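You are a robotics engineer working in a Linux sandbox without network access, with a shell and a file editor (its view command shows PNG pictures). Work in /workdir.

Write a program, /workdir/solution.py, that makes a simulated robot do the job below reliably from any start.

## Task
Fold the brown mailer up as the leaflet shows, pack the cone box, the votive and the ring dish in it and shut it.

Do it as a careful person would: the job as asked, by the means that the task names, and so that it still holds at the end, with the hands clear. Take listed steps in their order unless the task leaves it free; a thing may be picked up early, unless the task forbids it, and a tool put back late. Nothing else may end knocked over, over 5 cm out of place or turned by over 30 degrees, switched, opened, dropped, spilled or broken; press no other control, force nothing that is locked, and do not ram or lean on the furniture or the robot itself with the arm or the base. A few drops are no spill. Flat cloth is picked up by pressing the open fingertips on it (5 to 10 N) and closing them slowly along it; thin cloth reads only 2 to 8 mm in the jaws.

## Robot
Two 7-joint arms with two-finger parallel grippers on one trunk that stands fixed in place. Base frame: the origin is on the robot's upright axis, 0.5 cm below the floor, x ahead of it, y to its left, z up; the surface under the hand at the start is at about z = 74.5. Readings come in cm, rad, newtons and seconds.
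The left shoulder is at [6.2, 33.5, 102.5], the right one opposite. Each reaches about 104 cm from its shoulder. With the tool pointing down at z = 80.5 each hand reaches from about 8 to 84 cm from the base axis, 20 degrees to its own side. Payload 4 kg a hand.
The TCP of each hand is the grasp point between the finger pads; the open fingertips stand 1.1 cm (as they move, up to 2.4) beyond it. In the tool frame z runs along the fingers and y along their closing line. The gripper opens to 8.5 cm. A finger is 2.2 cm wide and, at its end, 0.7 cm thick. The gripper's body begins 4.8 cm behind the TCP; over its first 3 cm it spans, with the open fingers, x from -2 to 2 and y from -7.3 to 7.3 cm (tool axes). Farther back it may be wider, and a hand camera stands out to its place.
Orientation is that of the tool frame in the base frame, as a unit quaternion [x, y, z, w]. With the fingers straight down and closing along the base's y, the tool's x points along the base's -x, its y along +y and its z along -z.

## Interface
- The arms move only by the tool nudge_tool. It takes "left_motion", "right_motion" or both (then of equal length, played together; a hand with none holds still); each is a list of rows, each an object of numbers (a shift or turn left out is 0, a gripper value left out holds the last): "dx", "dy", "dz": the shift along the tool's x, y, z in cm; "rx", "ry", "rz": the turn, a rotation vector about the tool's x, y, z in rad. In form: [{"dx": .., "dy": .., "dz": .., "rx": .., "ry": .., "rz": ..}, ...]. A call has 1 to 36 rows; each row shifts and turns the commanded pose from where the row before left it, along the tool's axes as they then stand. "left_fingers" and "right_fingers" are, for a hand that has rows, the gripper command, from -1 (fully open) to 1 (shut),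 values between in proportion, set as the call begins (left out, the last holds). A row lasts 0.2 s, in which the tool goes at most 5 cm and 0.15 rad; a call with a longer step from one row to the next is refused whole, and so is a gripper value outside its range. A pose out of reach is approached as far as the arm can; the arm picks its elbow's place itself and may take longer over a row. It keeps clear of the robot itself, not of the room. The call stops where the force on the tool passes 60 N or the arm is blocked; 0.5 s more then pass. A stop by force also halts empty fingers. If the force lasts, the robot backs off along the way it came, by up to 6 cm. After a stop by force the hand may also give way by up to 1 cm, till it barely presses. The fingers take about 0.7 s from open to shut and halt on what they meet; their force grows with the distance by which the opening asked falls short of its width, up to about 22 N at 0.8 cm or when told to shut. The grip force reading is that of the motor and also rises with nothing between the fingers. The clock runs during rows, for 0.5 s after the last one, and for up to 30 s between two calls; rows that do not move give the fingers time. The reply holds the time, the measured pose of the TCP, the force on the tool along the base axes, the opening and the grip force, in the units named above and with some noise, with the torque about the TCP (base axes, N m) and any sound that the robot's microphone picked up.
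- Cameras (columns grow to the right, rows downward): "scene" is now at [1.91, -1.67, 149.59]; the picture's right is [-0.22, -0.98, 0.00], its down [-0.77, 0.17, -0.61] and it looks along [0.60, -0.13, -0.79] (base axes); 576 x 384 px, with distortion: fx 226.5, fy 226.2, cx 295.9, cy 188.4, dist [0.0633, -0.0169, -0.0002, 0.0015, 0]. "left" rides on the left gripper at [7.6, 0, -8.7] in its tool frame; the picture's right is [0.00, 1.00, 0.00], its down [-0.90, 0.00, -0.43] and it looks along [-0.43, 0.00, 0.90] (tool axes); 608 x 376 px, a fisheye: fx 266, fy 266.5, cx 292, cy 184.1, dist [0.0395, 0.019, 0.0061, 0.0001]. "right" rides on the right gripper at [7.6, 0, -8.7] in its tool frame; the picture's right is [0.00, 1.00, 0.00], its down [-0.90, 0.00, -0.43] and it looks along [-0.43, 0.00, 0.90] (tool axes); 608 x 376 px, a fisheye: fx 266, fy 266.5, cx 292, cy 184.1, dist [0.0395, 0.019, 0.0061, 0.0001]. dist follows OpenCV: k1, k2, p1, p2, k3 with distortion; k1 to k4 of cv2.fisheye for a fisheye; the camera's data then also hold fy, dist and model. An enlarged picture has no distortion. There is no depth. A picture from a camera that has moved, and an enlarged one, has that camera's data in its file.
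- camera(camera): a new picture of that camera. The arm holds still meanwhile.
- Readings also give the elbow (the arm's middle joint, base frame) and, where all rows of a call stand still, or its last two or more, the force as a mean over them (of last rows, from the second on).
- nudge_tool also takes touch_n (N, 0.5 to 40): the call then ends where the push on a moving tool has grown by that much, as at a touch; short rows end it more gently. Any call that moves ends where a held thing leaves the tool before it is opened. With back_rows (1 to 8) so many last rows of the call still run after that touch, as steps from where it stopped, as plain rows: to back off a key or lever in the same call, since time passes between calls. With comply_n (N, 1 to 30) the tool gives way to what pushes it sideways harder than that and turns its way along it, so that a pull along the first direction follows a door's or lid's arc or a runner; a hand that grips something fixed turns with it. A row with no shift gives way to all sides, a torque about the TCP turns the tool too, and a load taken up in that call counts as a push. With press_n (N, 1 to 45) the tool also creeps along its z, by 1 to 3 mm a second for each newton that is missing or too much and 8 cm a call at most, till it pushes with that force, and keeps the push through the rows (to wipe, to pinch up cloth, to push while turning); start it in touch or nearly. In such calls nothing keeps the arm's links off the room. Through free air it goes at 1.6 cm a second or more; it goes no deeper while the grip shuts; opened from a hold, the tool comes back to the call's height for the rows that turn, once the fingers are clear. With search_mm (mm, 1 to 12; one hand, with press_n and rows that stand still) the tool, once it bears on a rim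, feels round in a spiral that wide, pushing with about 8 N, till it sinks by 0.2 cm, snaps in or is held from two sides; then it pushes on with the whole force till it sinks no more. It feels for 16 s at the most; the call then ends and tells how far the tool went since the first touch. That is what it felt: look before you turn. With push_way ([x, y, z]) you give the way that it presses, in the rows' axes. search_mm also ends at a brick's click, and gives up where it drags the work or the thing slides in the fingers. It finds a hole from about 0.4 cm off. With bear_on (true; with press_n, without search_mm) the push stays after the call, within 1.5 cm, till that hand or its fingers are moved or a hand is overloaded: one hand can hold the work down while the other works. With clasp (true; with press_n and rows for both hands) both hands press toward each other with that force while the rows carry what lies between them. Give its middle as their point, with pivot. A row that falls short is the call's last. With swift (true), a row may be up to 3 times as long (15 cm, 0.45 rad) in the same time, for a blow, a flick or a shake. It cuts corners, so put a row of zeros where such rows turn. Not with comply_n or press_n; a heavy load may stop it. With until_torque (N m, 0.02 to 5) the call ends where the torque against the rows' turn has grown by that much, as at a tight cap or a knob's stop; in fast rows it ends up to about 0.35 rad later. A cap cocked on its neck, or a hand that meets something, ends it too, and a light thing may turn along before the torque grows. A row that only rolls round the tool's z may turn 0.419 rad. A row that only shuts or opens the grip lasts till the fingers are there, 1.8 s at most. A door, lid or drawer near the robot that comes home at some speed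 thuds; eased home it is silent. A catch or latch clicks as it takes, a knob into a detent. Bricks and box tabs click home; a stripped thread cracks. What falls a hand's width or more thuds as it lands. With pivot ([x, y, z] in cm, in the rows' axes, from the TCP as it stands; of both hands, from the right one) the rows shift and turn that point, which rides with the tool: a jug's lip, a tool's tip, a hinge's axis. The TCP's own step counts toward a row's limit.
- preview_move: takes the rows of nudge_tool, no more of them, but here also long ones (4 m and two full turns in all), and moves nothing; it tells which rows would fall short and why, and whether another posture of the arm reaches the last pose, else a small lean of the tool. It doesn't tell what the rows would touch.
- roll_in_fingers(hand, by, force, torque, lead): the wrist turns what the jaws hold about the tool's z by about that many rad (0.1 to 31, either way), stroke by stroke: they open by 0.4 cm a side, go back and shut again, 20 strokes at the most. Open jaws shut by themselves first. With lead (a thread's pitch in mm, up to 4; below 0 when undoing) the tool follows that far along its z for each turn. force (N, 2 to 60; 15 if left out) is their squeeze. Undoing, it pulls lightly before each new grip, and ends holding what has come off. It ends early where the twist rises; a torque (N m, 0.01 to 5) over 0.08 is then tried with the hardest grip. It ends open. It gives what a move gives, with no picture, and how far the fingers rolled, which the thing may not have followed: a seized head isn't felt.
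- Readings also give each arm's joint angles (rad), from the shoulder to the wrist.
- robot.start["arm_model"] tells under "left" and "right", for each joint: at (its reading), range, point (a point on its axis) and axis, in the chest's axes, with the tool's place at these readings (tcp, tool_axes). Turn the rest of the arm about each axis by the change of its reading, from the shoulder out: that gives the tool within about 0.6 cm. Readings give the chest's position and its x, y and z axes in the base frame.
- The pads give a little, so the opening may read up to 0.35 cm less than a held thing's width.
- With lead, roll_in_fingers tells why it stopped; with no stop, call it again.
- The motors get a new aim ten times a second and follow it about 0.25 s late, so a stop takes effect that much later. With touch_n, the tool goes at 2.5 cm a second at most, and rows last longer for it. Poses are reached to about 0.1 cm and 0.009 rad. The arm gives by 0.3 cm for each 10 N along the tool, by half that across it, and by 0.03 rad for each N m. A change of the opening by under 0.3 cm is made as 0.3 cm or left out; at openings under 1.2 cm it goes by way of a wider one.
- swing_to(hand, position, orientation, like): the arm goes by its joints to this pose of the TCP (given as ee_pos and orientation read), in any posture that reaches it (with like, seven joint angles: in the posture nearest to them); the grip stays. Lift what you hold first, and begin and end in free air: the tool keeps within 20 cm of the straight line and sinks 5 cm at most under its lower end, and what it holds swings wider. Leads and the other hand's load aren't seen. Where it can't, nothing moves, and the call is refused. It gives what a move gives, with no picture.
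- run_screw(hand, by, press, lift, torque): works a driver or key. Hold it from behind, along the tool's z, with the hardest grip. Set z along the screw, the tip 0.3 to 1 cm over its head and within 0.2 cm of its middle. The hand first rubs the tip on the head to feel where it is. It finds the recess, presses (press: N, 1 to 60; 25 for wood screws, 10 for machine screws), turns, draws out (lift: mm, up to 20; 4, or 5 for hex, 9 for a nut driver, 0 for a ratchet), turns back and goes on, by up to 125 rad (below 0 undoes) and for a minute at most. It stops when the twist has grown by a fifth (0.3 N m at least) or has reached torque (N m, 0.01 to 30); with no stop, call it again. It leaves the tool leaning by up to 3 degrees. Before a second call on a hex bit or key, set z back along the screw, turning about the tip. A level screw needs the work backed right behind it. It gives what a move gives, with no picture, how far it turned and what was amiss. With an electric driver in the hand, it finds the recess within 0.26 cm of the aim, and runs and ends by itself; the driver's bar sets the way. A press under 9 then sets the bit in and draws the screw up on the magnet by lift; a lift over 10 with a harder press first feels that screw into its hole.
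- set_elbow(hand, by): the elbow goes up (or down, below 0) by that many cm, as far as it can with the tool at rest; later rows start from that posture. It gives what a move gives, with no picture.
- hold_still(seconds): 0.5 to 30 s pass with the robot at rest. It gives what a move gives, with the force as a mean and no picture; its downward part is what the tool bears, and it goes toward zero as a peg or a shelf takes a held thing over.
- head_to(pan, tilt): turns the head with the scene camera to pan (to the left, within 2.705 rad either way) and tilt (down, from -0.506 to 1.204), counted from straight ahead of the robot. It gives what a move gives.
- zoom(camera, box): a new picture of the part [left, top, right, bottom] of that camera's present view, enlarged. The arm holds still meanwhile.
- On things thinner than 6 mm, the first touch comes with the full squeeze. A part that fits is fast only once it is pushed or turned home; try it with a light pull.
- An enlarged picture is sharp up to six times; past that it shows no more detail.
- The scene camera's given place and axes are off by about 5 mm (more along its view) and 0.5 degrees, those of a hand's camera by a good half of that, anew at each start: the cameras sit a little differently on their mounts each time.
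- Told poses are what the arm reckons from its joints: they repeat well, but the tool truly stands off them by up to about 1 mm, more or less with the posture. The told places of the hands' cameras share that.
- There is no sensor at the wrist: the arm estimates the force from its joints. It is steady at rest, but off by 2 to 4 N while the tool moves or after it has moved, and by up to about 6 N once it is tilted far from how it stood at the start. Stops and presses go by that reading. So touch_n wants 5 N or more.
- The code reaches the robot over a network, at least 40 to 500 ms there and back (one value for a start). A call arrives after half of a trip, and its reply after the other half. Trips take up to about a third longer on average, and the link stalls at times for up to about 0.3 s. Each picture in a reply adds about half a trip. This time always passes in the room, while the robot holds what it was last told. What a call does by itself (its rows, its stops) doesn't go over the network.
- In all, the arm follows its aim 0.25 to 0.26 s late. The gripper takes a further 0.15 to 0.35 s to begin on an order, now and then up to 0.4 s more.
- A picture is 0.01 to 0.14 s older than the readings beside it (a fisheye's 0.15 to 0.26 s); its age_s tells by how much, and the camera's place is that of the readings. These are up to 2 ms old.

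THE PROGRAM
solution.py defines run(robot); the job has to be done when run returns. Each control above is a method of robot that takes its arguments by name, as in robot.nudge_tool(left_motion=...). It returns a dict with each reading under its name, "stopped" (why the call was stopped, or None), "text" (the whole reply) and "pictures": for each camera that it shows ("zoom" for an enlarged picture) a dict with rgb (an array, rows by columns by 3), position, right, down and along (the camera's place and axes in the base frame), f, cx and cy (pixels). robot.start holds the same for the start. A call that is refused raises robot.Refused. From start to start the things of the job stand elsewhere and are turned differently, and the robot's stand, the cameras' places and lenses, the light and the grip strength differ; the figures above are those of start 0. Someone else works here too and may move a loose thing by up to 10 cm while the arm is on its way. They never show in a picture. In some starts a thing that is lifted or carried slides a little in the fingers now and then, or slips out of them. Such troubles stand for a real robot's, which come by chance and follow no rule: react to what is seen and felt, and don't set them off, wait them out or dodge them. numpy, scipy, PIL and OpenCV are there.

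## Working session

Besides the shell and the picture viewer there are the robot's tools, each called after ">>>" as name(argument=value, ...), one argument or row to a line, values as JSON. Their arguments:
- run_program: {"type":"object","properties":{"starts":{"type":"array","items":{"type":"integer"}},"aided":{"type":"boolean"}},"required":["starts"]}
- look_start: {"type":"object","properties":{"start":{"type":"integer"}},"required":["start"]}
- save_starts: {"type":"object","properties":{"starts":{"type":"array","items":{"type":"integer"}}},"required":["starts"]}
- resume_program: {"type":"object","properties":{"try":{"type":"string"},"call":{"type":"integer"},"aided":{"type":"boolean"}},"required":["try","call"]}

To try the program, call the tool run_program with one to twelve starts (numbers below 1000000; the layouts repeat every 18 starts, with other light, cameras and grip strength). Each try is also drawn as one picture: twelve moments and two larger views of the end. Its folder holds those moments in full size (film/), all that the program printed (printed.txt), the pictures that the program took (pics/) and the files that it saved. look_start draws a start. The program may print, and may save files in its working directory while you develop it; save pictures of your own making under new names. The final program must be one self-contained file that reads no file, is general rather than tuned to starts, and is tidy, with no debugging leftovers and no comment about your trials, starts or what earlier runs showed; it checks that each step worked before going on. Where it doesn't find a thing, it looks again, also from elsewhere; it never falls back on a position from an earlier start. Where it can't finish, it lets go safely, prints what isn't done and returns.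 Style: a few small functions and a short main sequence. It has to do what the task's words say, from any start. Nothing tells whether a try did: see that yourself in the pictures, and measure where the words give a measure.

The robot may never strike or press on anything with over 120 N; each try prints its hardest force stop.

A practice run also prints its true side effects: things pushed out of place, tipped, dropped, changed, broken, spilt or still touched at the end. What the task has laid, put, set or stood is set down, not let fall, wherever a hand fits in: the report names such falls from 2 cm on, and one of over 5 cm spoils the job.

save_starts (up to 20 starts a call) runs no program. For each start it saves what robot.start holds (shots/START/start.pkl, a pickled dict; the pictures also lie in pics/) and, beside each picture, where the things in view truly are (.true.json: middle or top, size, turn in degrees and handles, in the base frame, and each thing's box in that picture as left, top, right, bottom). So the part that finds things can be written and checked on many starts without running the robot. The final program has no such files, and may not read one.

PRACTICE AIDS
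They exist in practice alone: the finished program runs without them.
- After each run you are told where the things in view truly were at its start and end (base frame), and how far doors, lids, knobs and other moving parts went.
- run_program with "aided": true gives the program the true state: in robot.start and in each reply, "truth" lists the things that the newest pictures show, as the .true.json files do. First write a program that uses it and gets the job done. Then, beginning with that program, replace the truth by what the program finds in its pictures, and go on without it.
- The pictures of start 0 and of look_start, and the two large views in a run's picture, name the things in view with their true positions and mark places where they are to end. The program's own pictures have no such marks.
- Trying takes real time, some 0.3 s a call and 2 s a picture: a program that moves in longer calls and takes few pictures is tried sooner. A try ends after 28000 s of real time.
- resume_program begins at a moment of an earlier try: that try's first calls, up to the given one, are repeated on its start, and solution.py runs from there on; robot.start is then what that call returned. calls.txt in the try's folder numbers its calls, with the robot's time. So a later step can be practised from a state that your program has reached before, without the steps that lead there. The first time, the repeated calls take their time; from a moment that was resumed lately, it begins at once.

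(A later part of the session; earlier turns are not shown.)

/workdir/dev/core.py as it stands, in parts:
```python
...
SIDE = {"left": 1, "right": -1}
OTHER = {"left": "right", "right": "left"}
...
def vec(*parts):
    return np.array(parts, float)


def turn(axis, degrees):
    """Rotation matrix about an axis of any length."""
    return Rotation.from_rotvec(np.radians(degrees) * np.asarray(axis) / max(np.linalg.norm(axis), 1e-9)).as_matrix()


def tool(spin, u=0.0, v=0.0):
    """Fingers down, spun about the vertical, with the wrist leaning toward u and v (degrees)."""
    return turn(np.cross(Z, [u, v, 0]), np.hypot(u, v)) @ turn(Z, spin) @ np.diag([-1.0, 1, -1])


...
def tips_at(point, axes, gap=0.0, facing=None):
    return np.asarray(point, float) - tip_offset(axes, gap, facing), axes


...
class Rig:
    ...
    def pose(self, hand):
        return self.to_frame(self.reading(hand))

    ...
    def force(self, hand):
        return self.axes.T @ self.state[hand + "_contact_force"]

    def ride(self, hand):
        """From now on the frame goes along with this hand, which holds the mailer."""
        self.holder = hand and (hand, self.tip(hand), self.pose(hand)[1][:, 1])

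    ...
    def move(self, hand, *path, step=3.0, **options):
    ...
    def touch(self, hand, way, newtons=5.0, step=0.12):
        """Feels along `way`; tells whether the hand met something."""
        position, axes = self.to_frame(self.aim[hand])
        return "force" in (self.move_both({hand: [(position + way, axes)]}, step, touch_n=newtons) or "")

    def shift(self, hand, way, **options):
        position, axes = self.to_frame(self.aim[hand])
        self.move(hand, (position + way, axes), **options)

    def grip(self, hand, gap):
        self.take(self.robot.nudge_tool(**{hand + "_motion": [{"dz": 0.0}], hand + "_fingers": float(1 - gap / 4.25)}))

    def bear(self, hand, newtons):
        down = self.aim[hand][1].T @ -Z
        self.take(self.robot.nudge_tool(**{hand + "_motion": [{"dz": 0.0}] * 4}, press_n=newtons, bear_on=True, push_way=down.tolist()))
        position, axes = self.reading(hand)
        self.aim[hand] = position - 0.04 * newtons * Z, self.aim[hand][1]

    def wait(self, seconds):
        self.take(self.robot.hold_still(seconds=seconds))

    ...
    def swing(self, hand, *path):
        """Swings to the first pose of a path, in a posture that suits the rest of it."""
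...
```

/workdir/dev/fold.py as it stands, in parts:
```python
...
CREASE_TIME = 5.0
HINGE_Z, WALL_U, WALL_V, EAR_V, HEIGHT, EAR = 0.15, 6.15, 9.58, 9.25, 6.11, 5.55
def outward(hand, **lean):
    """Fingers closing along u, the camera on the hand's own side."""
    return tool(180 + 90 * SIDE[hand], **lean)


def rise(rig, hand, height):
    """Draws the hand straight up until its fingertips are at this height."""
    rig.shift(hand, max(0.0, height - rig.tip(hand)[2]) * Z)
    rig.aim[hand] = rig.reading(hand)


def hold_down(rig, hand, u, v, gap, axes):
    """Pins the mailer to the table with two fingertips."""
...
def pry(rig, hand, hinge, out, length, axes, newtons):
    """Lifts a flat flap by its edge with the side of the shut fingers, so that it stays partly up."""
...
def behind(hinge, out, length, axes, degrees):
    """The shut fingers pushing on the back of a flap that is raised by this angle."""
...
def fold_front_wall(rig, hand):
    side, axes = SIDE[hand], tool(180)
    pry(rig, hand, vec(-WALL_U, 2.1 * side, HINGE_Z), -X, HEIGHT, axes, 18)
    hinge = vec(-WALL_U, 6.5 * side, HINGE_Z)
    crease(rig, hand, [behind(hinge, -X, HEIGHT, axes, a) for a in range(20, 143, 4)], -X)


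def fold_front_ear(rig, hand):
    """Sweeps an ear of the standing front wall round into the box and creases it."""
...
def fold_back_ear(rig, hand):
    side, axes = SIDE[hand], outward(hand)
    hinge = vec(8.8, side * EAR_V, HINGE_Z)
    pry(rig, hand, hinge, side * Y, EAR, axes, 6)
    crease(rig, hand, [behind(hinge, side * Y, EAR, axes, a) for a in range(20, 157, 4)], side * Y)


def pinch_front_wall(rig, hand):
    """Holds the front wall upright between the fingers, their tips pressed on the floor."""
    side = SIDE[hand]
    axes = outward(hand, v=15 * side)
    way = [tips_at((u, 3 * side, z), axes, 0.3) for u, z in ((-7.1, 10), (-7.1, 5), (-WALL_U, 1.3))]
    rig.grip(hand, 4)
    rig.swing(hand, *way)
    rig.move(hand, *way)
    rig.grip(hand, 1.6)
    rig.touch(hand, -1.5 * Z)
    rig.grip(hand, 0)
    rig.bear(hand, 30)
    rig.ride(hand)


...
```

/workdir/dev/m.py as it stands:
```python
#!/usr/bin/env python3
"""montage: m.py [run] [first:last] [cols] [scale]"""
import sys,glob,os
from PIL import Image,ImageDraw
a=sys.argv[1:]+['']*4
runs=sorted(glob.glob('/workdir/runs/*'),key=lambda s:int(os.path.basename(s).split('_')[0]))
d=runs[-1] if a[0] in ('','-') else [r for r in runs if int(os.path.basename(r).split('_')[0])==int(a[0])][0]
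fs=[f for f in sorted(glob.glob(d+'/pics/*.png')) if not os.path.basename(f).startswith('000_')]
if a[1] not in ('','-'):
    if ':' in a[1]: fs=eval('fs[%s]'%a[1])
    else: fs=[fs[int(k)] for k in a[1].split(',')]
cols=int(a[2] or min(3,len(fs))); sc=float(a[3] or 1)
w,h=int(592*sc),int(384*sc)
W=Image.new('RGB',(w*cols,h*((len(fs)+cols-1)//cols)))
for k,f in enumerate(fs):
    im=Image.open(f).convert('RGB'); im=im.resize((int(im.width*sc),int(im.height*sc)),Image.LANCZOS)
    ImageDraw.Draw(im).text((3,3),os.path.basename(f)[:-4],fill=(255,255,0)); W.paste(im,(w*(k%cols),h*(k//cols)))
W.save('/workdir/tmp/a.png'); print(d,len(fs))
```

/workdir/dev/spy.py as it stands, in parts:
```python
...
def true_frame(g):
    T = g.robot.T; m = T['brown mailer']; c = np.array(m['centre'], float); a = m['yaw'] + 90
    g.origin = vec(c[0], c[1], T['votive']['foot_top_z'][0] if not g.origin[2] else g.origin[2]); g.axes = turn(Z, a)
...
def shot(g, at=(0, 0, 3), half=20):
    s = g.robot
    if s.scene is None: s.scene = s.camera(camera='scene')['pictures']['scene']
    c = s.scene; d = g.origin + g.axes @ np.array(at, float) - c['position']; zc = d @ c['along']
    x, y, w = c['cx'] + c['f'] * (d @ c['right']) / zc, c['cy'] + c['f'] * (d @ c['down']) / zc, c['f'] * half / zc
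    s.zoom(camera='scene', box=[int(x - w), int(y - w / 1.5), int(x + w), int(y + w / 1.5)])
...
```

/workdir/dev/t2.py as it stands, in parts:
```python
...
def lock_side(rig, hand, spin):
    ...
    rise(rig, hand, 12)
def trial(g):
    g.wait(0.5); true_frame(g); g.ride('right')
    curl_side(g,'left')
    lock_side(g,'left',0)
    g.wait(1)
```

```bash
cd /workdir
python3 - <<'EOF'
s=open('dev/t2.py').read()
s=s[:s.index('def trial')]+'''def trial(g):
    g.wait(0.5); true_frame(g); g.ride('right')
    axes=outward('left',v=-15)
    def finger(v,z): return tips_at((0,v,z),axes,0)
    for p in ((11,8.2),(10,8.0),(9.4,7.6),(9.2,7.0),(9.0,6.6),(8.8,6.2),(8.7,5.8),(8.6,5.4),(8.6,5.0),(8.6,4.6)):
        g.move('left', finger(*p),step=0.3)
    g.wait(4)
    rise(g,'left',14)
    lock_side(g,'left',0)
    g.wait(1)
    g.robot.camera(camera='left')
'''
open('dev/t2.py','w').write(s)
EOF
dev/b t2 116
```

```text
(no output)
```

>>> resume_program(
  try="040_start0",
  call=116,
  aided=true,
)

```text
start 0: the program ran to its end; ended at 315 s after 13 calls; force stops 0; side effects: mailer is still touched; mailer lid is still touched; mailer right dust is still touched; mailer right back ear is still touched; mailer right side is still touched; mailer left inner is still touched; picture: runs/041_start0/film.png
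truly, at the start (base frame, cm): brown mailer middle [46.7, -16.1, 74.7], turned -86.0 degrees; cone box middle [60.7, -36.4, 75.5], turned -120.0 degrees; brown mailer inside top [47.1, -16.1, 74.8], turned -86.0 degrees; votive middle [53.0, 10.9, 75.6], turned -176.0 degrees; ring dish middle [70.8, -34.3, 75.4], turned 152.0 degrees; drain pin middle [47.6, 18.8, 77.3], turned -89.0 degrees; drain pin middle [42.8, 18.7, 77.3], turned -89.0 degrees; brown mailer left inner wall middle [45.2, 3.2, 74.7], turned to 0.0 degrees (shut 90.0, open 0.0); drain pin middle [52.4, 18.9, 77.3], turned -89.0 degrees; brown mailer left wall top middle [45.5, -0.1, 74.7], turned to 0.0 degrees (shut 90.0, open 0.0); pin block middle [47.6, 18.8, 75.6], turned -89.0 degrees; brown mailer left outer wall middle [45.7, -3.5, 74.7], turned to 0.0 degrees (shut 90.0, open 0.0); brown mailer left back ear middle [54.8, -3.5, 74.7], turned to 0.0 degrees (shut 90.0, open 0.0); brown mailer left front ear middle [36.7, -4.8, 74.7], turned to -0.0 degrees (shut 90.0, open 0.0); brown mailer right inner wall middle [48.1, -35.4, 74.7], turned to 0.0 degrees (shut 90.0, open 0.0); planter core middle [45.4, 26.2, 76.7], turned 91.0 degrees
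truly, at the end (base frame, cm): brown mailer middle [47.1, -16.4, 74.7], turned -90.0 degrees; cone box middle [60.7, -36.4, 75.5], turned -120.0 degrees; brown mailer inside top [47.5, -16.4, 74.8], turned -90.0 degrees; votive middle [53.0, 10.9, 75.6], turned -176.0 degrees; ring dish middle [70.8, -34.3, 75.4], turned 152.0 degrees; brown mailer right back ear middle [50.7, -25.6, 77.7], turned to 89.3 degrees (shut 90.0, open 0.0); brown mailer left wall top middle [47.0, -7.0, 80.9], turned to 61.5 degrees (shut 90.0, open 0.0); brown mailer left inner wall middle [47.0, -10.2, 80.4], turned to 43.3 degrees (shut 90.0, open 0.0); brown mailer right outer wall middle [47.2, -29.1, 74.7], turned to 0.0 degrees (shut 90.0, open 0.0); brown mailer left outer wall middle [47.0, -6.7, 77.7], turned to 88.4 degrees (shut 90.0, open 0.0); brown mailer left back ear middle [50.6, -7.2, 77.7], turned to 90.9 degrees (shut 90.0, open 0.0); brown mailer left front ear middle [43.0, -7.2, 78.0], turned to 91.0 degrees (shut 90.0, open 0.0); brown mailer right wall top middle [47.2, -32.4, 74.7], turned to 0.0 degrees (shut 90.0, open 0.0); brown mailer left lid wing middle [55.8, -5.6, 86.4], turned to 0.2 degrees (shut 90.0, open 0.0); brown mailer back wall middle [53.4, -16.3, 77.7], turned to 86.9 degrees (shut 90.0, open 0.0); brown mailer right front ear middle [40.5, -28.4, 77.5], turned to -1.2 degrees (shut 90.0, open 0.0)
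truly, parts that move: brown mailer left inner wall turns from 90 (shut) to 0 (open) degrees: 0 at the start, 0 to 71.3 on the way, 43.3 at the end; brown mailer left wall top turns from 90 (shut) to 0 (open) degrees: 0 at the start, 0 to 66.1 on the way, 61.5 at the end; brown mailer left outer wall turns from 90 (shut) to 0 (open) degrees: 0 at the start, 0 to 90.5 on the way, 88.4 at the end; brown mailer left back ear turns from 90 (shut) to 0 (open) degrees: 0 at the start, 0 to 90.9 on the way, 90.9 at the end; brown mailer left front ear turns from 90 (shut) to 0 (open) degrees: -0 at the start, -0 to 96.2 on the way, 91 at the end; brown mailer right inner wall turns from 90 (shut) to 0 (open) degrees: 0 at the start, 0 to 0 on the way, -0 at the end; brown mailer right back ear turns from 90 (shut) to 0 (open) degrees: 89.8 at the start, 89.3 to 89.8 on the way, 89.3 at the end; brown mailer right outer wall turns from 90 (shut) to 0 (open) degrees: 0.7 at the start, 0 to 0.7 on the way, 0 at the end
```

```bash
cd /workdir && dev/l
```

```text
/workdir/runs/041_start0
117 trial W l[-0.1,10.2,7.8]w0.00 F[-1,3,0] r[3.2,-9.3,0.2]w0.32 F[2,-7,29] bw=87 lbe=91 lfe=90 liw=34 low=90 lwt=3 rbe=89 rfe=-1 M=0.0,0.0,0.2y0t0
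118 trial  l[0.0,10.8,8.2]w0.00 F[-1,2,-1] lfe=88 low=84
119 trial  l[0.0,10.1,8.0]w0.00 F[2,3,-0] lfe=90 low=90
120 trial  l[0.0,10.1,8.0]w0.00 F[1,2,-1]
121 trial  l[0.0,9.7,7.8]w0.00 F[1,4,6] liw=46 lwt=9
122 trial  l[0.0,9.5,7.6]w0.00 F[0,4,8] liw=58 lwt=15
123 trial  l[0.0,9.5,7.5]w0.00 F[-0,4,9]
124 trial  l[0.0,9.4,7.2]w0.00 F[-0,3,9] lfe=91 liw=71 lwt=22
125 trial  l[0.0,9.2,7.0]w0.00 F[-1,3,11] lfe=92 liw=67 lwt=35
126 trial  l[0.0,9.1,6.8]w0.00 F[0,1,14] lfe=94 liw=51 lwt=56
127 trial  l[0.0,9.0,6.7]w0.00 F[-1,2,17] lfe=96 liw=49 lwt=63
128 trial W l[0.0,9.0,6.7]w0.00 F[-1,2,17] r[3.2,-9.3,0.2]w0.27 F[2,-7,29] liw=44 lwt=66
129 rise  l[0.0,9.2,6.8]w0.00 F[2,1,6] lfe=91 liw=43 low=88 lwt=62
   ! left hand out of reach, approached as far as the arm can: row 1 (row 1: the arm would meet the other arm; short by 1.5 cm and 0.0 rad)
Traceback (most recent call last):
  File "solution.py", line 434, in run
    try: trial(g)
         ~~~~~^^^
  File "solution.py", line 477, in trial
    rise(g,'left',14)
    ~~~~^^^^^^^^^^^^^
  File "solution.py", line 224, in rise
    rig.shift(hand, max(0.0, height - rig.tip(hand)[2]) * Z)
    ~~~~~~~~~^^^^^^^^^^^^^^^^^^^^^^^^^^^^^^^^^^^^^^^^^^^^^^^
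  File "solution.py", line 159, in shift
    self.move(hand, (position + way, axes), **options)
    ~~~~~~~~~^^^^^^^^^^^^^^^^^^^^^^^^^^^^^^^^^^^^^^^^^
  File "solution.py", line 150, in move
    raise Trouble(f"the {hand} hand was stopped: {why}")
<run_path>.Trouble: the left hand was stopped: out of reach
```

```bash
cd /workdir
sed -i "s/outward('left',v=-15)/outward('left')/; s/((11,8.2),(10,8.0),(9.4,7.6),(9.2,7.0),(9.0,6.6),(8.8,6.2),(8.7,5.8),(8.6,5.4),(8.6,5.0),(8.6,4.6))/((9.6,7.6),(9.2,7.1),(8.9,6.7),(8.6,6.3),(8.4,5.9),(8.3,5.5),(8.3,5.1),(8.3,4.7))/" dev/t2.py; dev/b t2 116
```

```text
(no output)
```

>>> resume_program(
  try="040_start0",
  call=116,
  aided=true,
)

```text
start 0: the program ran to its end; ended at 355 s after 34 calls; force stops 0; side effects: mailer is still touched; mailer lid is still touched; mailer right dust is still touched; mailer right back ear is still touched; mailer right side is still touched; picture: runs/042_start0/film.png
truly, at the start (base frame, cm): brown mailer middle [46.7, -16.1, 74.7], turned -86.0 degrees; cone box middle [60.7, -36.4, 75.5], turned -120.0 degrees; brown mailer inside top [47.1, -16.1, 74.8], turned -86.0 degrees; votive middle [53.0, 10.9, 75.6], turned -176.0 degrees; ring dish middle [70.8, -34.3, 75.4], turned 152.0 degrees; drain pin middle [47.6, 18.8, 77.3], turned -89.0 degrees; drain pin middle [42.8, 18.7, 77.3], turned -89.0 degrees; brown mailer left inner wall middle [45.2, 3.2, 74.7], turned to 0.0 degrees (shut 90.0, open 0.0); drain pin middle [52.4, 18.9, 77.3], turned -89.0 degrees; brown mailer left wall top middle [45.5, -0.1, 74.7], turned to 0.0 degrees (shut 90.0, open 0.0); pin block middle [47.6, 18.8, 75.6], turned -89.0 degrees; brown mailer left outer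 wall middle [45.7, -3.5, 74.7], turned to 0.0 degrees (shut 90.0, open 0.0); brown mailer left back ear middle [54.8, -3.5, 74.7], turned to 0.0 degrees (shut 90.0, open 0.0); brown mailer left front ear middle [36.7, -4.8, 74.7], turned to -0.0 degrees (shut 90.0, open 0.0); brown mailer right inner wall middle [48.1, -35.4, 74.7], turned to 0.0 degrees (shut 90.0, open 0.0); planter core middle [45.4, 26.2, 76.7], turned 91.0 degrees
truly, at the end (base frame, cm): brown mailer middle [47.1, -16.2, 74.7], turned -89.0 degrees; cone box middle [60.7, -36.4, 75.5], turned -120.0 degrees; brown mailer inside top [47.5, -16.2, 74.8], turned -89.0 degrees; votive middle [53.0, 10.9, 75.6], turned -176.0 degrees; ring dish middle [70.8, -34.3, 75.4], turned 152.0 degrees; brown mailer right back ear middle [50.8, -25.5, 77.7], turned to 89.2 degrees (shut 90.0, open 0.0); brown mailer right outer wall middle [47.2, -28.9, 74.7], turned to 0.1 degrees (shut 90.0, open 0.0); brown mailer left inner wall middle [47.0, -5.8, 81.2], turned to 67.0 degrees (shut 90.0, open 0.0); brown mailer right wall top middle [47.3, -32.3, 74.7], turned to 0.0 degrees (shut 90.0, open 0.0); brown mailer left lid wing middle [55.8, -5.5, 86.4], turned to 0.2 degrees (shut 90.0, open 0.0); brown mailer back wall middle [53.4, -16.2, 77.7], turned to 86.5 degrees (shut 90.0, open 0.0); brown mailer left wall top middle [47.0, -3.0, 79.9], turned to 40.5 degrees (shut 90.0, open 0.0); brown mailer right front ear middle [40.5, -28.3, 77.5], turned to -1.2 degrees (shut 90.0, open 0.0); brown mailer right inner wall middle [47.3, -35.6, 74.7], turned to -0.0 degrees (shut 90.0, open 0.0); brown mailer right lid wing middle [56.1, -26.9, 86.4], turned to -1.7 degrees (shut 90.0, open 0.0); brown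 mailer left back ear middle [50.6, -6.9, 77.8], turned to 89.6 degrees (shut 90.0, open 0.0)
truly, parts that move: brown mailer left inner wall turns from 90 (shut) to 0 (open) degrees: 0 at the start, 0 to 116.7 on the way, 67 at the end; brown mailer left wall top turns from 90 (shut) to 0 (open) degrees: 0 at the start, 0 to 72.6 on the way, 40.5 at the end; brown mailer left outer wall turns from 90 (shut) to 0 (open) degrees: 0 at the start, 0 to 91.8 on the way, 89.3 at the end; brown mailer left back ear turns from 90 (shut) to 0 (open) degrees: 0 at the start, 0 to 130.6 on the way, 89.6 at the end; brown mailer left front ear turns from 90 (shut) to 0 (open) degrees: -0 at the start, -0 to 100.1 on the way, 87.2 at the end; brown mailer right inner wall turns from 90 (shut) to 0 (open) degrees: 0 at the start, 0 to 0 on the way, -0 at the end; brown mailer right back ear turns from 90 (shut) to 0 (open) degrees: 89.3 at the start, 89.2 to 89.3 on the way, 89.2 at the end; brown mailer right outer wall turns from 90 (shut) to 0 (open) degrees: 0 at the start, 0 to 0.3 on the way, 0.1 at the end
```

```bash
cd /workdir && dev/l
```

```text
/workdir/runs/042_start0
117 trial W l[-0.1,10.2,7.8]w0.00 F[-1,3,0] r[3.2,-9.3,0.2]w0.32 F[2,-7,29] bw=87 lbe=91 lfe=90 liw=34 low=90 lwt=3 rbe=89 rfe=-1 M=0.0,0.0,0.2y0t0
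118 trial  l[0.0,9.7,7.6]w0.00 F[-2,6,3] liw=43 lwt=10
119 trial  l[0.0,9.3,7.4]w0.00 F[-3,7,4] lbe=95 lfe=91 liw=54 low=91 lwt=18
120 trial  l[0.1,8.9,7.0]w0.00 F[-0,5,5] lbe=96 lfe=92 liw=56 lwt=31
121 trial  l[0.1,8.7,6.9]w0.00 F[-2,6,10] lbe=99 lfe=93 liw=48 lwt=42
122 trial  l[0.1,8.5,6.7]w0.00 F[-2,8,13] lbe=104 lfe=96 liw=38 lwt=59
123 trial  l[0.1,8.5,6.6]w0.00 F[-4,9,17] lbe=113 lfe=97 lwt=64
124 trial  l[0.1,8.4,6.6]w0.00 F[-4,9,22] lbe=124 lfe=98 liw=37 low=92 lwt=67
125 trial  l[0.1,8.4,6.5]w0.00 F[-5,10,28] lbe=127 lfe=99 liw=32 lwt=69
126 trial W l[0.2,8.3,6.5]w0.00 F[-5,9,28] r[3.2,-9.3,0.2]w0.27 F[3,-8,28] lbe=131 lfe=100 liw=26 lwt=73
127 rise  l[0.0,8.3,12.2]w0.00 F[-0,1,-1] lbe=91 lfe=88 liw=30 lwt=40
128 lock_side G l[0.0,8.3,12.3]w4.43 F[1,2,-1]
129 lock_side S l[0.5,17.2,14.1]w4.43 F[-0,1,-1] fw=79 l=-19 M=0.0,0.0,0.2y1t0
130 lock_side  l[0.5,17.2,7.9]w4.43 F[0,1,0] low=52
131 lock_side  l[0.5,12.2,8.0]w4.43 F[0,2,-0] liw=32 low=70 lwt=45
132 lock_side  l[0.5,10.2,7.8]w4.43 F[0,3,-1] liw=33 low=82 lwt=46
133 lock_side  l[0.5,8.2,7.2]w4.43 F[-1,3,0] lfe=89 liw=36 low=88 lwt=50
134 lock_side  l[0.5,7.7,6.4]w4.43 F[2,1,2] lfe=91 liw=40 lwt=56
135 lock_side  l[0.5,7.6,5.0]w4.43 F[1,2,2] lfe=94 liw=51 low=89 lwt=64
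136 lock_side  l[0.5,7.6,3.6]w4.48 F[-0,-0,3] liw=70 low=90 lwt=61
137 lock_side G l[0.5,7.8,3.4]w3.59 F[-0,3,2] lfe=93 liw=79 lwt=60
138 lock_side  l[0.5,8.0,2.2]w3.40 F[1,-0,1] lfe=92 liw=91 lwt=58
   ! stopped in row 4 (left hand): the held thing left the tool; the commanded pose is now the measured one
139 lock_side  l[0.5,8.1,2.2]w3.40 F[1,-1,1] lfe=89 low=88 lwt=59
140 lock_side G l[0.5,8.4,2.1]w2.67 F[-2,3,0] lfe=90 liw=100 low=89 lwt=58
141 lock_side  l[0.5,8.6,1.5]w2.43 F[1,-1,1] lbe=90 lfe=89 liw=104 lwt=60 M=0.0,0.0,0.2y0t0
   ! stopped in row 3 (left hand): the held thing left the tool; the commanded pose is now the measured one
142 lock_side  l[0.5,8.7,1.4]w2.43 F[0,-1,1] M=0.0,0.0,0.2y1t0
143 lock_side G l[0.5,8.9,1.3]w1.67 F[2,1,0] lfe=90 liw=110 low=90 lwt=61
144 lock_side  l[0.5,8.9,1.4]w1.51 F[-0,-2,-0] liw=111 lwt=62
145 lock_side G l[0.5,9.2,1.4]w0.97 F[-1,1,-1] liw=117 lwt=63
   ! stopped in row 1 (left hand): the held thing left the tool; the commanded pose is now the measured one
146 lock_side W l[0.5,9.2,1.4]w0.92 F[2,-0,-1] r[3.2,-9.3,0.2]w0.27 F[1,-4,29]
147 lock_side G l[0.5,9.2,1.4]w3.05 F[-1,0,1] lfe=89 liw=106 low=89 lwt=61
148 rise  l[0.6,9.2,12.1]w3.05 F[-0,2,-0] lfe=87 liw=67 lwt=40
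149 trial W l[0.5,9.2,12.0]w3.05 F[-0,2,-1] r[3.2,-9.3,0.2]w0.27 F[1,-4,30] bw=86
```

```bash
cd /workdir
cp dev/t2.py dev/t4.py; cat > dev/t3.py <<'EOF'
def trial(g):
    g.wait(0.5); true_frame(g)
    for z in range(8):
        g.shift('right',-0.3*Z,step=0.1)
        if g.force('right')[2]>48: break
    g.wait(1)
    g.robot.zoom(camera='right',box=[130,70,370,230])
    g.grip('left',1.6)
    g.wait(1)
    for z in range(6):
        g.shift('right',0.3*Z,step=0.1)
    rise(g,'right',10)
    g.grip('left',3)
    g.wait(1)
EOF
dev/b t3 90
```

```text
(no output)
```

>>> resume_program(
  try="034_start0",
  call=90,
  aided=true,
)

```text
start 0: the program ran to its end; ended at 236 s after 20 calls; force stops 0; side effects: none; picture: runs/043_start0/film.png
truly, at the start (base frame, cm): brown mailer middle [46.7, -16.1, 74.7], turned -86.0 degrees; cone box middle [60.7, -36.4, 75.5], turned -120.0 degrees; brown mailer inside top [47.1, -16.1, 74.8], turned -86.0 degrees; votive middle [53.0, 10.9, 75.6], turned -176.0 degrees; ring dish middle [70.8, -34.3, 75.4], turned 152.0 degrees; drain pin middle [47.6, 18.8, 77.3], turned -89.0 degrees; drain pin middle [42.8, 18.7, 77.3], turned -89.0 degrees; brown mailer left inner wall middle [45.2, 3.2, 74.7], turned to 0.0 degrees (shut 90.0, open 0.0); drain pin middle [52.4, 18.9, 77.3], turned -89.0 degrees; brown mailer left wall top middle [45.5, -0.1, 74.7], turned to 0.0 degrees (shut 90.0, open 0.0); pin block middle [47.6, 18.8, 75.6], turned -89.0 degrees; brown mailer left outer wall middle [45.7, -3.5, 74.7], turned to 0.0 degrees (shut 90.0, open 0.0); brown mailer left back ear middle [54.8, -3.5, 74.7], turned to 0.0 degrees (shut 90.0, open 0.0); brown mailer left front ear middle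 [36.7, -4.8, 74.7], turned to -0.0 degrees (shut 90.0, open 0.0); brown mailer right inner wall middle [48.1, -35.4, 74.7], turned to 0.0 degrees (shut 90.0, open 0.0); planter core middle [45.4, 26.2, 76.7], turned 91.0 degrees
truly, at the end (base frame, cm): brown mailer middle [47.6, -15.2, 74.7], turned -87.0 degrees; cone box middle [60.7, -36.4, 75.5], turned -120.0 degrees; brown mailer inside top [48.0, -15.2, 74.8], turned -87.0 degrees; votive middle [53.0, 10.9, 75.6], turned -176.0 degrees; brown mailer left inner wall middle [47.2, -6.3, 77.7], turned to 85.1 degrees (shut 90.0, open 0.0); brown mailer left outer wall middle [47.2, -5.7, 77.7], turned to 89.5 degrees (shut 90.0, open 0.0); brown mailer left wall top middle [47.2, -6.0, 80.7], turned to 95.0 degrees (shut 90.0, open 0.0); brown mailer left front ear middle [43.7, -6.2, 77.7], turned to 89.5 degrees (shut 90.0, open 0.0); brown mailer left back ear middle [56.1, -2.8, 74.7], turned to 1.3 degrees (shut 90.0, open 0.0); brown mailer front wall middle [41.4, -15.6, 77.7], turned to 87.7 degrees (shut 90.0, open 0.0); brown mailer back wall middle [56.8, -14.8, 74.7], turned to -0.0 degrees (shut 90.0, open 0.0); brown mailer left lid wing middle [65.4, -3.6, 74.7], turned to 1.1 degrees (shut 90.0, open 0.0); brown mailer lid middle [65.9, -14.3, 74.7], turned to 0.1 degrees (shut 90.0, open 0.0); brown mailer right front ear middle [41.9, -27.5, 77.6], turned to -1.3 degrees (shut 90.0, open 0.0); brown mailer right back ear middle [57.3, -26.8, 74.7], turned to 0.2 degrees (shut 90.0, open 0.0); brown mailer right outer wall middle [48.3, -27.9, 74.7], turned to 0.0 degrees (shut 90.0, open 0.0)
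truly, parts that move: brown mailer left inner wall turns from 90 (shut) to 0 (open) degrees: 0 at the start, 0 to 110.5 on the way, 85.1 at the end; brown mailer left wall top turns from 90 (shut) to 0 (open) degrees: 0 at the start, 0 to 95.4 on the way, 95 at the end; brown mailer left outer wall turns from 90 (shut) to 0 (open) degrees: 0 at the start, 0 to 90 on the way, 89.5 at the end; brown mailer left back ear turns from 90 (shut) to 0 (open) degrees: 0 at the start, 0 to 1.3 on the way, 1.3 at the end; brown mailer left front ear turns from 90 (shut) to 0 (open) degrees: -0 at the start, -0 to 89.6 on the way, 89.5 at the end; brown mailer right inner wall turns from 90 (shut) to 0 (open) degrees: 0 at the start, 0 to 0 on the way, 0 at the end; brown mailer front wall turns from 90 (shut) to 0 (open) degrees: 82.8 at the start, 82.8 to 87.7 on the way, 87.7 at the end; brown mailer back wall turns from 90 (shut) to 0 (open) degrees: -0 at the start, -0 to -0 on the way, -0 at the end
```

```bash
cd /workdir && dev/l; dev/m.py - -1: 1 1.5
```

```text
/workdir/runs/043_start0
91 trial W l[2.5,9.2,1.6]w0.97 F[1,6,-1] r[-3.6,9.1,6.6]w0.00 F[-6,-3,22] fw=83 lfe=90 liw=110 low=90 lwt=70 rfe=-1 M=0.0,0.0,0.2y0t0
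92 trial  r[-3.6,9.1,6.6]w0.00 F[-7,-3,29]
93 trial  r[-3.6,9.1,6.6]w0.00 F[-8,-4,35]
94 trial  r[-3.7,9.1,6.5]w0.00 F[-9,-5,39] liw=108 lwt=72
95 trial  r[-3.6,9.1,6.5]w0.00 F[-9,-6,46] fw=84 liw=102 lwt=78
96 trial  r[-3.6,9.1,6.3]w0.00 F[-7,-7,47] fw=88 liw=88 lwt=92
   ! heard: click, click
97 trial  r[-3.6,9.1,6.3]w0.00 F[-8,-8,55] liw=86 lwt=95
98 trial W l[2.5,9.3,1.6]w0.97 F[3,6,-1] r[-3.6,9.1,6.2]w0.00 F[-8,-8,55]
100 trial G l[2.5,9.3,1.6]w1.57 F[-0,0,-1] lbe=1 liw=85 llw=1 M=0.0,0.0,0.5y0t1
101 trial W l[2.5,9.3,1.6]w1.57 F[0,-0,-2] r[-3.6,9.1,6.2]w0.00 F[-7,-7,53]
102 trial  r[-3.6,9.1,6.2]w0.00 F[-6,-7,45] M=0.0,0.0,0.2y0t1
103 trial  r[-3.6,9.0,6.2]w0.00 F[-5,-6,40]
104 trial  r[-3.6,9.0,6.2]w0.00 F[-5,-6,34]
105 trial  r[-3.6,9.0,6.2]w0.00 F[-4,-5,27]
106 trial  r[-3.6,9.0,6.2]w0.00 F[-2,-5,21]
107 trial  r[-3.6,9.0,6.2]w0.00 F[0,-4,14]
108 rise  r[-3.7,9.2,9.5]w0.00 F[0,-3,0] M=0.0,0.2,0.2y0t0
109 trial G l[2.5,9.3,1.7]w3.05 F[-1,1,-1]
110 trial W l[2.5,9.3,1.8]w3.05 F[-1,1,-1] r[-3.7,9.2,9.5]w0.00 F[0,-3,0]
/workdir/runs/043_start0 1
```

View /workdir/tmp/a.png

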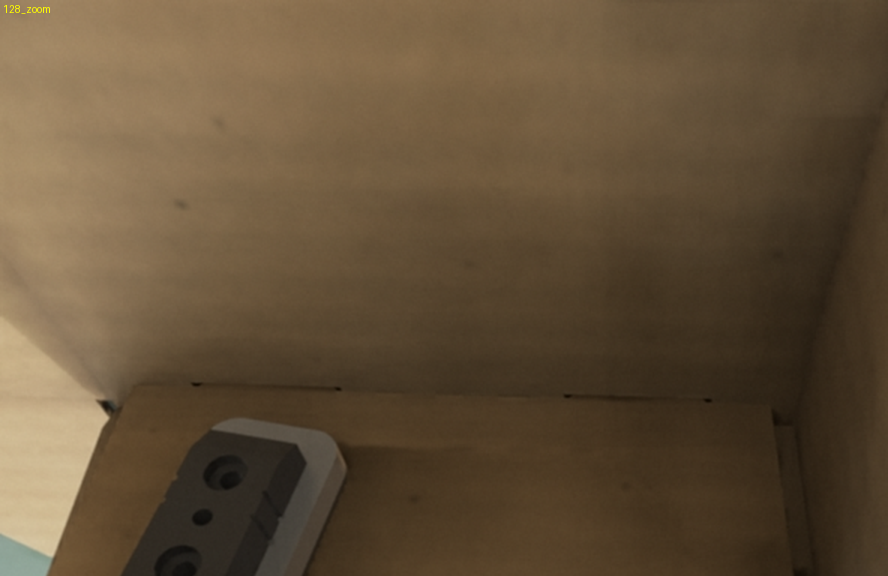

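```bash
cd /workdir
python3 - <<'EOF'
s=open('dev/fold.py').read()
i=s.index('def pinch_front_wall')
s=s[:i]+'''def clamp(rig, hand):
    """Shuts the fingers on the wall between them and presses their tips on the floor."""
    rig.touch(hand, -1.5 * Z)
    rig.grip(hand, 0)
    rig.bear(hand, 30)
    rig.ride(hand)


def hold_wall(rig, hand, u, v, axes, top=(0, 0, 0)):
    """Holds the mailer by an upright panel, whose top may stand off its foot."""
    way = [tips_at(point, axes, 0.3) for point in (vec(u, v, 11) + top, vec(u, v, 5) + top, (u, v, 1.3))]
    rig.grip(hand, 3.5)
    rig.swing(hand, *way)
    rig.move(hand, *way)
    rig.grip(hand, 1.6)
    clamp(rig, hand)


def let_go(rig, hand, gap=None, height=12):
    if rig.holder and rig.holder[0] == hand:
        rig.ride(None)
    if gap:
        rig.move(hand, rig.pose(hand))
        rig.grip(hand, gap)
    rise(rig, hand, height)


def pry_side(rig, hand):
    side = SIDE[hand]
    pry(rig, hand, vec(-0.5, side * (WALL_V + 6.3), HINGE_Z), side * Y, 6.27, tool(270), 10)
    rise(rig, hand, 10)


def raise_back_wall(rig, hand):
    """Takes the back wall by the corner of its ear and stands it up."""
    def grasp(degrees):
        point = vec(WALL_U, SIDE[hand] * EAR_V, HINGE_Z) + turn(Y, -degrees) @ vec(3.8, 0, 5.0)
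        axes = tool(0, u=15 - degrees / 4.5)
        return tips_at(point + 0.6 * axes[:, 2], axes)

    over = grasp(0)[0] + 6 * Z, grasp(0)[1]
    rig.grip(hand, 3)
    rig.swing(hand, over, grasp(0), grasp(90))
    rig.move(hand, grasp(0))
    rig.grip(hand, 0)
    for b in (0,22,44,66): rig.move(hand, *[grasp(a) for a in range(b+2, b+23, 2)])
    rig.touch(hand, vec(-0.8, 0, -1.2), 8)
    rig.shift(hand, vec(0.4, 0, 0.5))


def roll_side(rig, hand):
    """Stands a side's outer wall up, rolls its inner wall over the ears and holds the two together."""
    side = SIDE[hand]
    hinge = vec(0, side * WALL_V, HINGE_Z)
    arc = [behind(hinge, side * Y, np.interp(a, [70, 100], [12.57, 11.7]), tool(270), a) for a in range(10, 107, 4)]
    start = arc[0][0] + 1.4 * side * Y, arc[0][1]
    rig.grip(hand, 0)
    rig.swing(hand, (start[0] + 10 * Z, start[1]), *arc[::6])
    rig.move(hand, start, *arc)
    rig.wait(CREASE_TIME)
    rig.move(hand, *arc[:-10:-3])
    rise(rig, hand, 14)

    def finger(v, z, gap, u=-2.5, lean=0):
        return tips_at((u, side * v, z), tool(0, u=lean), gap, side * Y)

    way = [finger(v, z, 5.8) for v, z in ((19, 14), (19, 8.2), (11, 7.8), (8, 7.6), (6.2, 7.2), (5.7, 6.3), (5.7, 5.3))]
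    rig.grip(hand, 5.8)
    rig.swing(hand, *way, finger(8.7, 1.5, 1, -3.3, -8))
    for p in way[1:]: rig.move(hand, p, step=0.7)
    for v, z, gap in ((5.6, 5.0, 4.2), (5.6, 3.4, 4.2), (6.6, 2.2, 3.2), (7.6, 1.5, 2.2), (8.3, 1.5, 1.5)):
        rig.move(hand, finger(v, z, gap), step=0.7, **fingers(hand, gap))
    rig.move(hand, finger(8.4, 1.3, 1.5, -3.3, -8), step=0.4)
    rig.grip(hand, 1.0)


def press_side(rig, hand):
    """Presses on top of the wall that the other hand holds together, till its tabs click into the floor."""
    side = -SIDE[hand]
    axes = tool(25 * side, v=-28 * side)
    way = [tips_at((u, side * v, z), axes) for u, v, z in ((0, 0, 11), (2.6, 7, 8.5), (2.6, 9.2, 7.3))]
    rig.grip(hand, 0)
    rig.swing(hand, *way)
    rig.move(hand, *way)
    rig.touch(hand, -1.2 * Z)
    for _ in range(12):
        if "click" in rig.state["text"] or rig.force(hand)[2] > 50:
            break
        rig.shift(hand, 0.35 * (axes[:, 2] - Z) / 2, step=0.2)
    rig.move(hand, way[2], way[1], way[0])
'''
open('dev/fold.py','w').write(s)
s=open('dev/core.py').read()
s=s.replace('''[{"dz": 0.0}], hand + "_fingers": float(1 - gap / 4.25)}))''','''[{"dz": 0.0}]}, **fingers(hand, gap)))''')
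s+='''

def fingers(hand, gap):
    return {hand + "_fingers": float(1 - gap / 4.25)}
'''
open('dev/core.py','w').write(s)
EOF
cat > dev/t1.py <<'EOF'
def trial(g):
    for hand in SIDE:
        other=OTHER[hand]
        hold_down(g, other, 7.5, -1.5*SIDE[hand], 8, outward(other, v=-20*SIDE[hand]))
        if hand=='left': fold_front_wall(g,'left')
        fold_front_ear(g, hand)
        fold_back_ear(g,hand)
        pry_side(g,hand)
        let_go(g,other)
        if hand=='left': g.move('right',tips_at((5,-18,14),outward('right')))
        g.wait(0.5); true_frame(g)
    hold_wall(g,'left',-WALL_U,3,outward('left',v=15),(-1,0,0))
    raise_back_wall(g,'right')
    let_go(g,'left',3.5)
    hold_wall(g,'left',1.9,EAR_V,tool(0))
    let_go(g,'right',3.5)
    for hand in ('right','left'):
        roll_side(g,hand)
        let_go(g,OTHER[hand],3)
        press_side(g,OTHER[hand])
        clamp(g,hand)
    shot(g)
EOF
dev/b t1
```

```text
(no output)
```

>>> run_program(
  starts=[0],
  aided=true,
)

```text
start 0: the program ran to its end; ended at 370 s after 137 calls; force stops 0; side effects: mailer left dust is still touched; mailer right back ear is still touched; picture: runs/044_start0/film.png
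truly, at the start (base frame, cm): brown mailer middle [46.7, -16.1, 74.7], turned -86.0 degrees; cone box middle [60.7, -36.4, 75.5], turned -120.0 degrees; brown mailer inside top [47.1, -16.1, 74.8], turned -86.0 degrees; votive middle [53.0, 10.9, 75.6], turned -176.0 degrees; ring dish middle [70.8, -34.3, 75.4], turned 152.0 degrees; drain pin middle [47.6, 18.8, 77.3], turned -89.0 degrees; drain pin middle [42.8, 18.7, 77.3], turned -89.0 degrees; brown mailer left inner wall middle [45.2, 3.2, 74.7], turned to 0.0 degrees (shut 90.0, open 0.0); drain pin middle [52.4, 18.9, 77.3], turned -89.0 degrees; brown mailer left wall top middle [45.5, -0.1, 74.7], turned to 0.0 degrees (shut 90.0, open 0.0); pin block middle [47.6, 18.8, 75.6], turned -89.0 degrees; brown mailer left outer wall middle [45.7, -3.5, 74.7], turned to 0.0 degrees (shut 90.0, open 0.0); brown mailer left back ear middle [54.8, -3.5, 74.7], turned to 0.0 degrees (shut 90.0, open 0.0); brown mailer left front ear middle [36.7, -4.8, 74.7], turned to -0.0 degrees (shut 90.0, open 0.0); brown mailer right inner wall middle [48.1, -35.4, 74.7], turned to 0.0 degrees (shut 90.0, open 0.0); planter core middle [45.4, 26.2, 76.7], turned 91.0 degrees
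truly, at the end (base frame, cm): brown mailer middle [47.3, -17.0, 74.7], turned -88.0 degrees; cone box middle [60.7, -36.4, 75.5], turned -120.0 degrees; brown mailer inside top [47.7, -16.9, 74.8], turned -88.0 degrees; votive middle [53.0, 10.9, 75.6], turned -176.0 degrees; ring dish middle [70.8, -34.3, 75.4], turned 152.0 degrees; brown mailer right back ear middle [51.1, -26.0, 77.6], turned to 90.8 degrees (shut 90.0, open 0.0); brown mailer left lid wing middle [53.6, -6.0, 86.8], turned to -1.0 degrees (shut 90.0, open 0.0); brown mailer right front ear middle [43.7, -26.6, 78.0], turned to 86.2 degrees (shut 90.0, open 0.0); brown mailer left back ear middle [50.3, -7.6, 77.6], turned to 90.8 degrees (shut 90.0, open 0.0); brown mailer right outer wall middle [47.9, -29.6, 74.7], turned to 0.4 degrees (shut 90.0, open 0.0); brown mailer right wall top middle [48.0, -33.0, 74.7], turned to -0.3 degrees (shut 90.0, open 0.0); brown mailer left front ear middle [42.9, -7.7, 78.0], turned to 86.2 degrees (shut 90.0, open 0.0); brown mailer right lid wing middle [54.5, -27.4, 86.8], turned to 0.1 degrees (shut 90.0, open 0.0); brown mailer left outer wall middle [46.8, -4.3, 74.7], turned to 0.5 degrees (shut 90.0, open 0.0); brown mailer lid middle [54.0, -16.7, 86.7], turned to -6.6 degrees (shut 90.0, open 0.0); brown mailer right inner wall middle [48.1, -36.1, 75.9], turned to 24.0 degrees (shut 90.0, open 0.0)
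truly, parts that move: brown mailer left inner wall turns from 90 (shut) to 0 (open) degrees: 0 at the start, 0 to 46.1 on the way, 21.8 at the end; brown mailer left wall top turns from 90 (shut) to 0 (open) degrees: 0 at the start, 0 to 14.3 on the way, 0.5 at the end; brown mailer left outer wall turns from 90 (shut) to 0 (open) degrees: 0 at the start, 0 to 1.2 on the way, 0.5 at the end; brown mailer left back ear turns from 90 (shut) to 0 (open) degrees: 0 at the start, 0 to 155.7 on the way, 90.8 at the end; brown mailer left front ear turns from 90 (shut) to 0 (open) degrees: -0 at the start, -4 to 148.3 on the way, 86.2 at the end; brown mailer right inner wall turns from 90 (shut) to 0 (open) degrees: 0 at the start, 0 to 51 on the way, 24 at the end; brown mailer back wall turns from 90 (shut) to 0 (open) degrees: -0 at the start, -0 to 91.2 on the way, 90.4 at the end; brown mailer right back ear turns from 90 (shut) to 0 (open) degrees: 0 at the start, 0 to 155.3 on the way, 90.8 at the end
```

```bash
cd /workdir && dev/k | grep -v '^  edge' | sed -n '28,200p'
```

```text
   ! stopped in row 2 (right hand): the held thing left the tool; the commanded pose is now the measured one
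67 hold_down G l[0.0,24.2,11.1]w8.07 F[-1,1,-1] M=0.0,0.0,0.2y0t0
73 fold_front_ear S r[-10.6,-11.6,10.0]w0.00 F[0,-1,0] rfe=-1
75 fold_front_ear  r[-5.5,-13.9,2.0]w0.00 F[-1,-2,1] fw=83 rfe=29
76 fold_front_ear  r[-2.8,-12.2,1.9]w0.00 F[-1,-3,2] fw=86 rfe=67
77 fold_front_ear  r[-1.7,-9.2,2.0]w0.00 F[-1,-2,1] fw=83 rfe=106
78 fold_front_ear  r[-2.1,-7.2,1.9]w0.00 F[0,-1,2] fw=79 rfe=129
79 fold_front_ear  r[-3.1,-5.9,2.0]w0.00 F[-1,-1,1] fw=73 rfe=148
81 fold_front_ear  r[-3.1,-12.5,1.9]w0.00 F[0,-1,0] rfe=86
83 fold_front_ear  r[-7.4,-6.1,4.9]w0.00 F[-3,0,0] fw=91
84 fold_front_ear  r[-10.0,-6.0,5.0]w0.00 F[1,0,-1] fw=80
93 pry  r[8.8,-13.4,4.5]w0.00 F[-2,-2,-1] rbe=60
95 pry  r[8.8,-17.1,2.0]w0.00 F[1,-1,1] rbe=30
96 crease  r[8.8,-6.4,2.1]w0.00 F[0,-1,1] rbe=155
98 crease  r[8.8,-13.9,3.8]w0.00 F[-2,0,0] rbe=91
108 pry  r[-0.4,-20.4,5.3]w0.00 F[-1,-7,6] riw=50 rwt=12
109 pry W l[7.7,1.5,0.6]w8.67 F[-8,9,38] r[-0.4,-20.4,5.3]w0.00 F[-1,-7,5] riw=51 rwt=10
110 pry  r[-0.5,-24.3,2.2]w0.00 F[0,0,0] riw=24 rwt=0
   ! stopped in row 2 (left hand): the held thing left the tool; the commanded pose is now the measured one
118 hold_wall G l[-6.1,3.0,1.3]w1.59 F[-1,-0,-0] M=0.2,0.0,0.2y0t0
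119 clamp T l[-6.1,3.0,0.6]w1.59 F[0,2,0] M=0.2,0.0,0.2y-1t0
120 clamp G l[-6.1,3.0,0.6]w0.27 F[1,1,-1] fw=90 M=0.0,0.0,0.2y0t0
123 raise_back_wall S r[9.9,-9.3,10.6]w3.00 F[-0,-0,1] M=0.2,0.0,0.2y0t0
124 raise_back_wall  r[9.8,-9.3,4.6]w3.00 F[-1,-2,2] M=0.0,0.0,0.2y0t0
125 raise_back_wall G r[9.8,-9.3,4.6]w0.27 F[-1,-2,2] rbe=90
126 raise_back_wall  r[8.3,-9.4,5.8]w0.32 F[7,-6,1] bw=11 fw=92 low=1 l=-1 rbe=91 row=1 M=0.0,-0.2,0.5y-1t3
127 raise_back_wall  r[6.0,-9.5,6.1]w0.32 F[8,-3,-1] bw=32 fw=91 M=0.0,-0.2,0.2y-1t2
128 raise_back_wall  r[3.7,-9.4,5.3]w0.32 F[9,-5,1] bw=56 fw=90 rbe=90 M=0.0,-0.2,0.2y0t0
129 raise_back_wall  r[1.8,-9.4,4.0]w0.32 F[5,-5,7] bw=78 M=0.0,0.0,0.2y-1t0
130 raise_back_wall T r[0.9,-9.4,2.7]w0.32 F[3,-3,9] bw=91 M=0.0,0.0,0.2y0t0
131 raise_back_wall  r[0.9,-9.4,2.8]w0.32 F[1,-2,2] bw=90
132 let_go  l[-6.1,3.0,0.5]w0.32 F[-1,3,11] fw=89
133 let_go G l[-6.0,3.0,0.6]w3.48 F[0,2,-1] fw=80
137 hold_wall  l[4.3,8.5,6.2]w3.48 F[0,5,8] llw=-1 low=0 l=-6 rbe=91 row=0 M=0.0,-0.5,0.2y-1t0
   ! stopped in row 6 (left hand): the arm was blocked; the commanded pose is now the measured one
    hold_wall(g,'left',1.9,EAR_V,tool(0))
    rig.move(hand, *way)
<run_path>.Trouble: the left hand was stopped: stopped in row 6 (left hand): the arm was blocked; the commanded pose is now the measured one
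```

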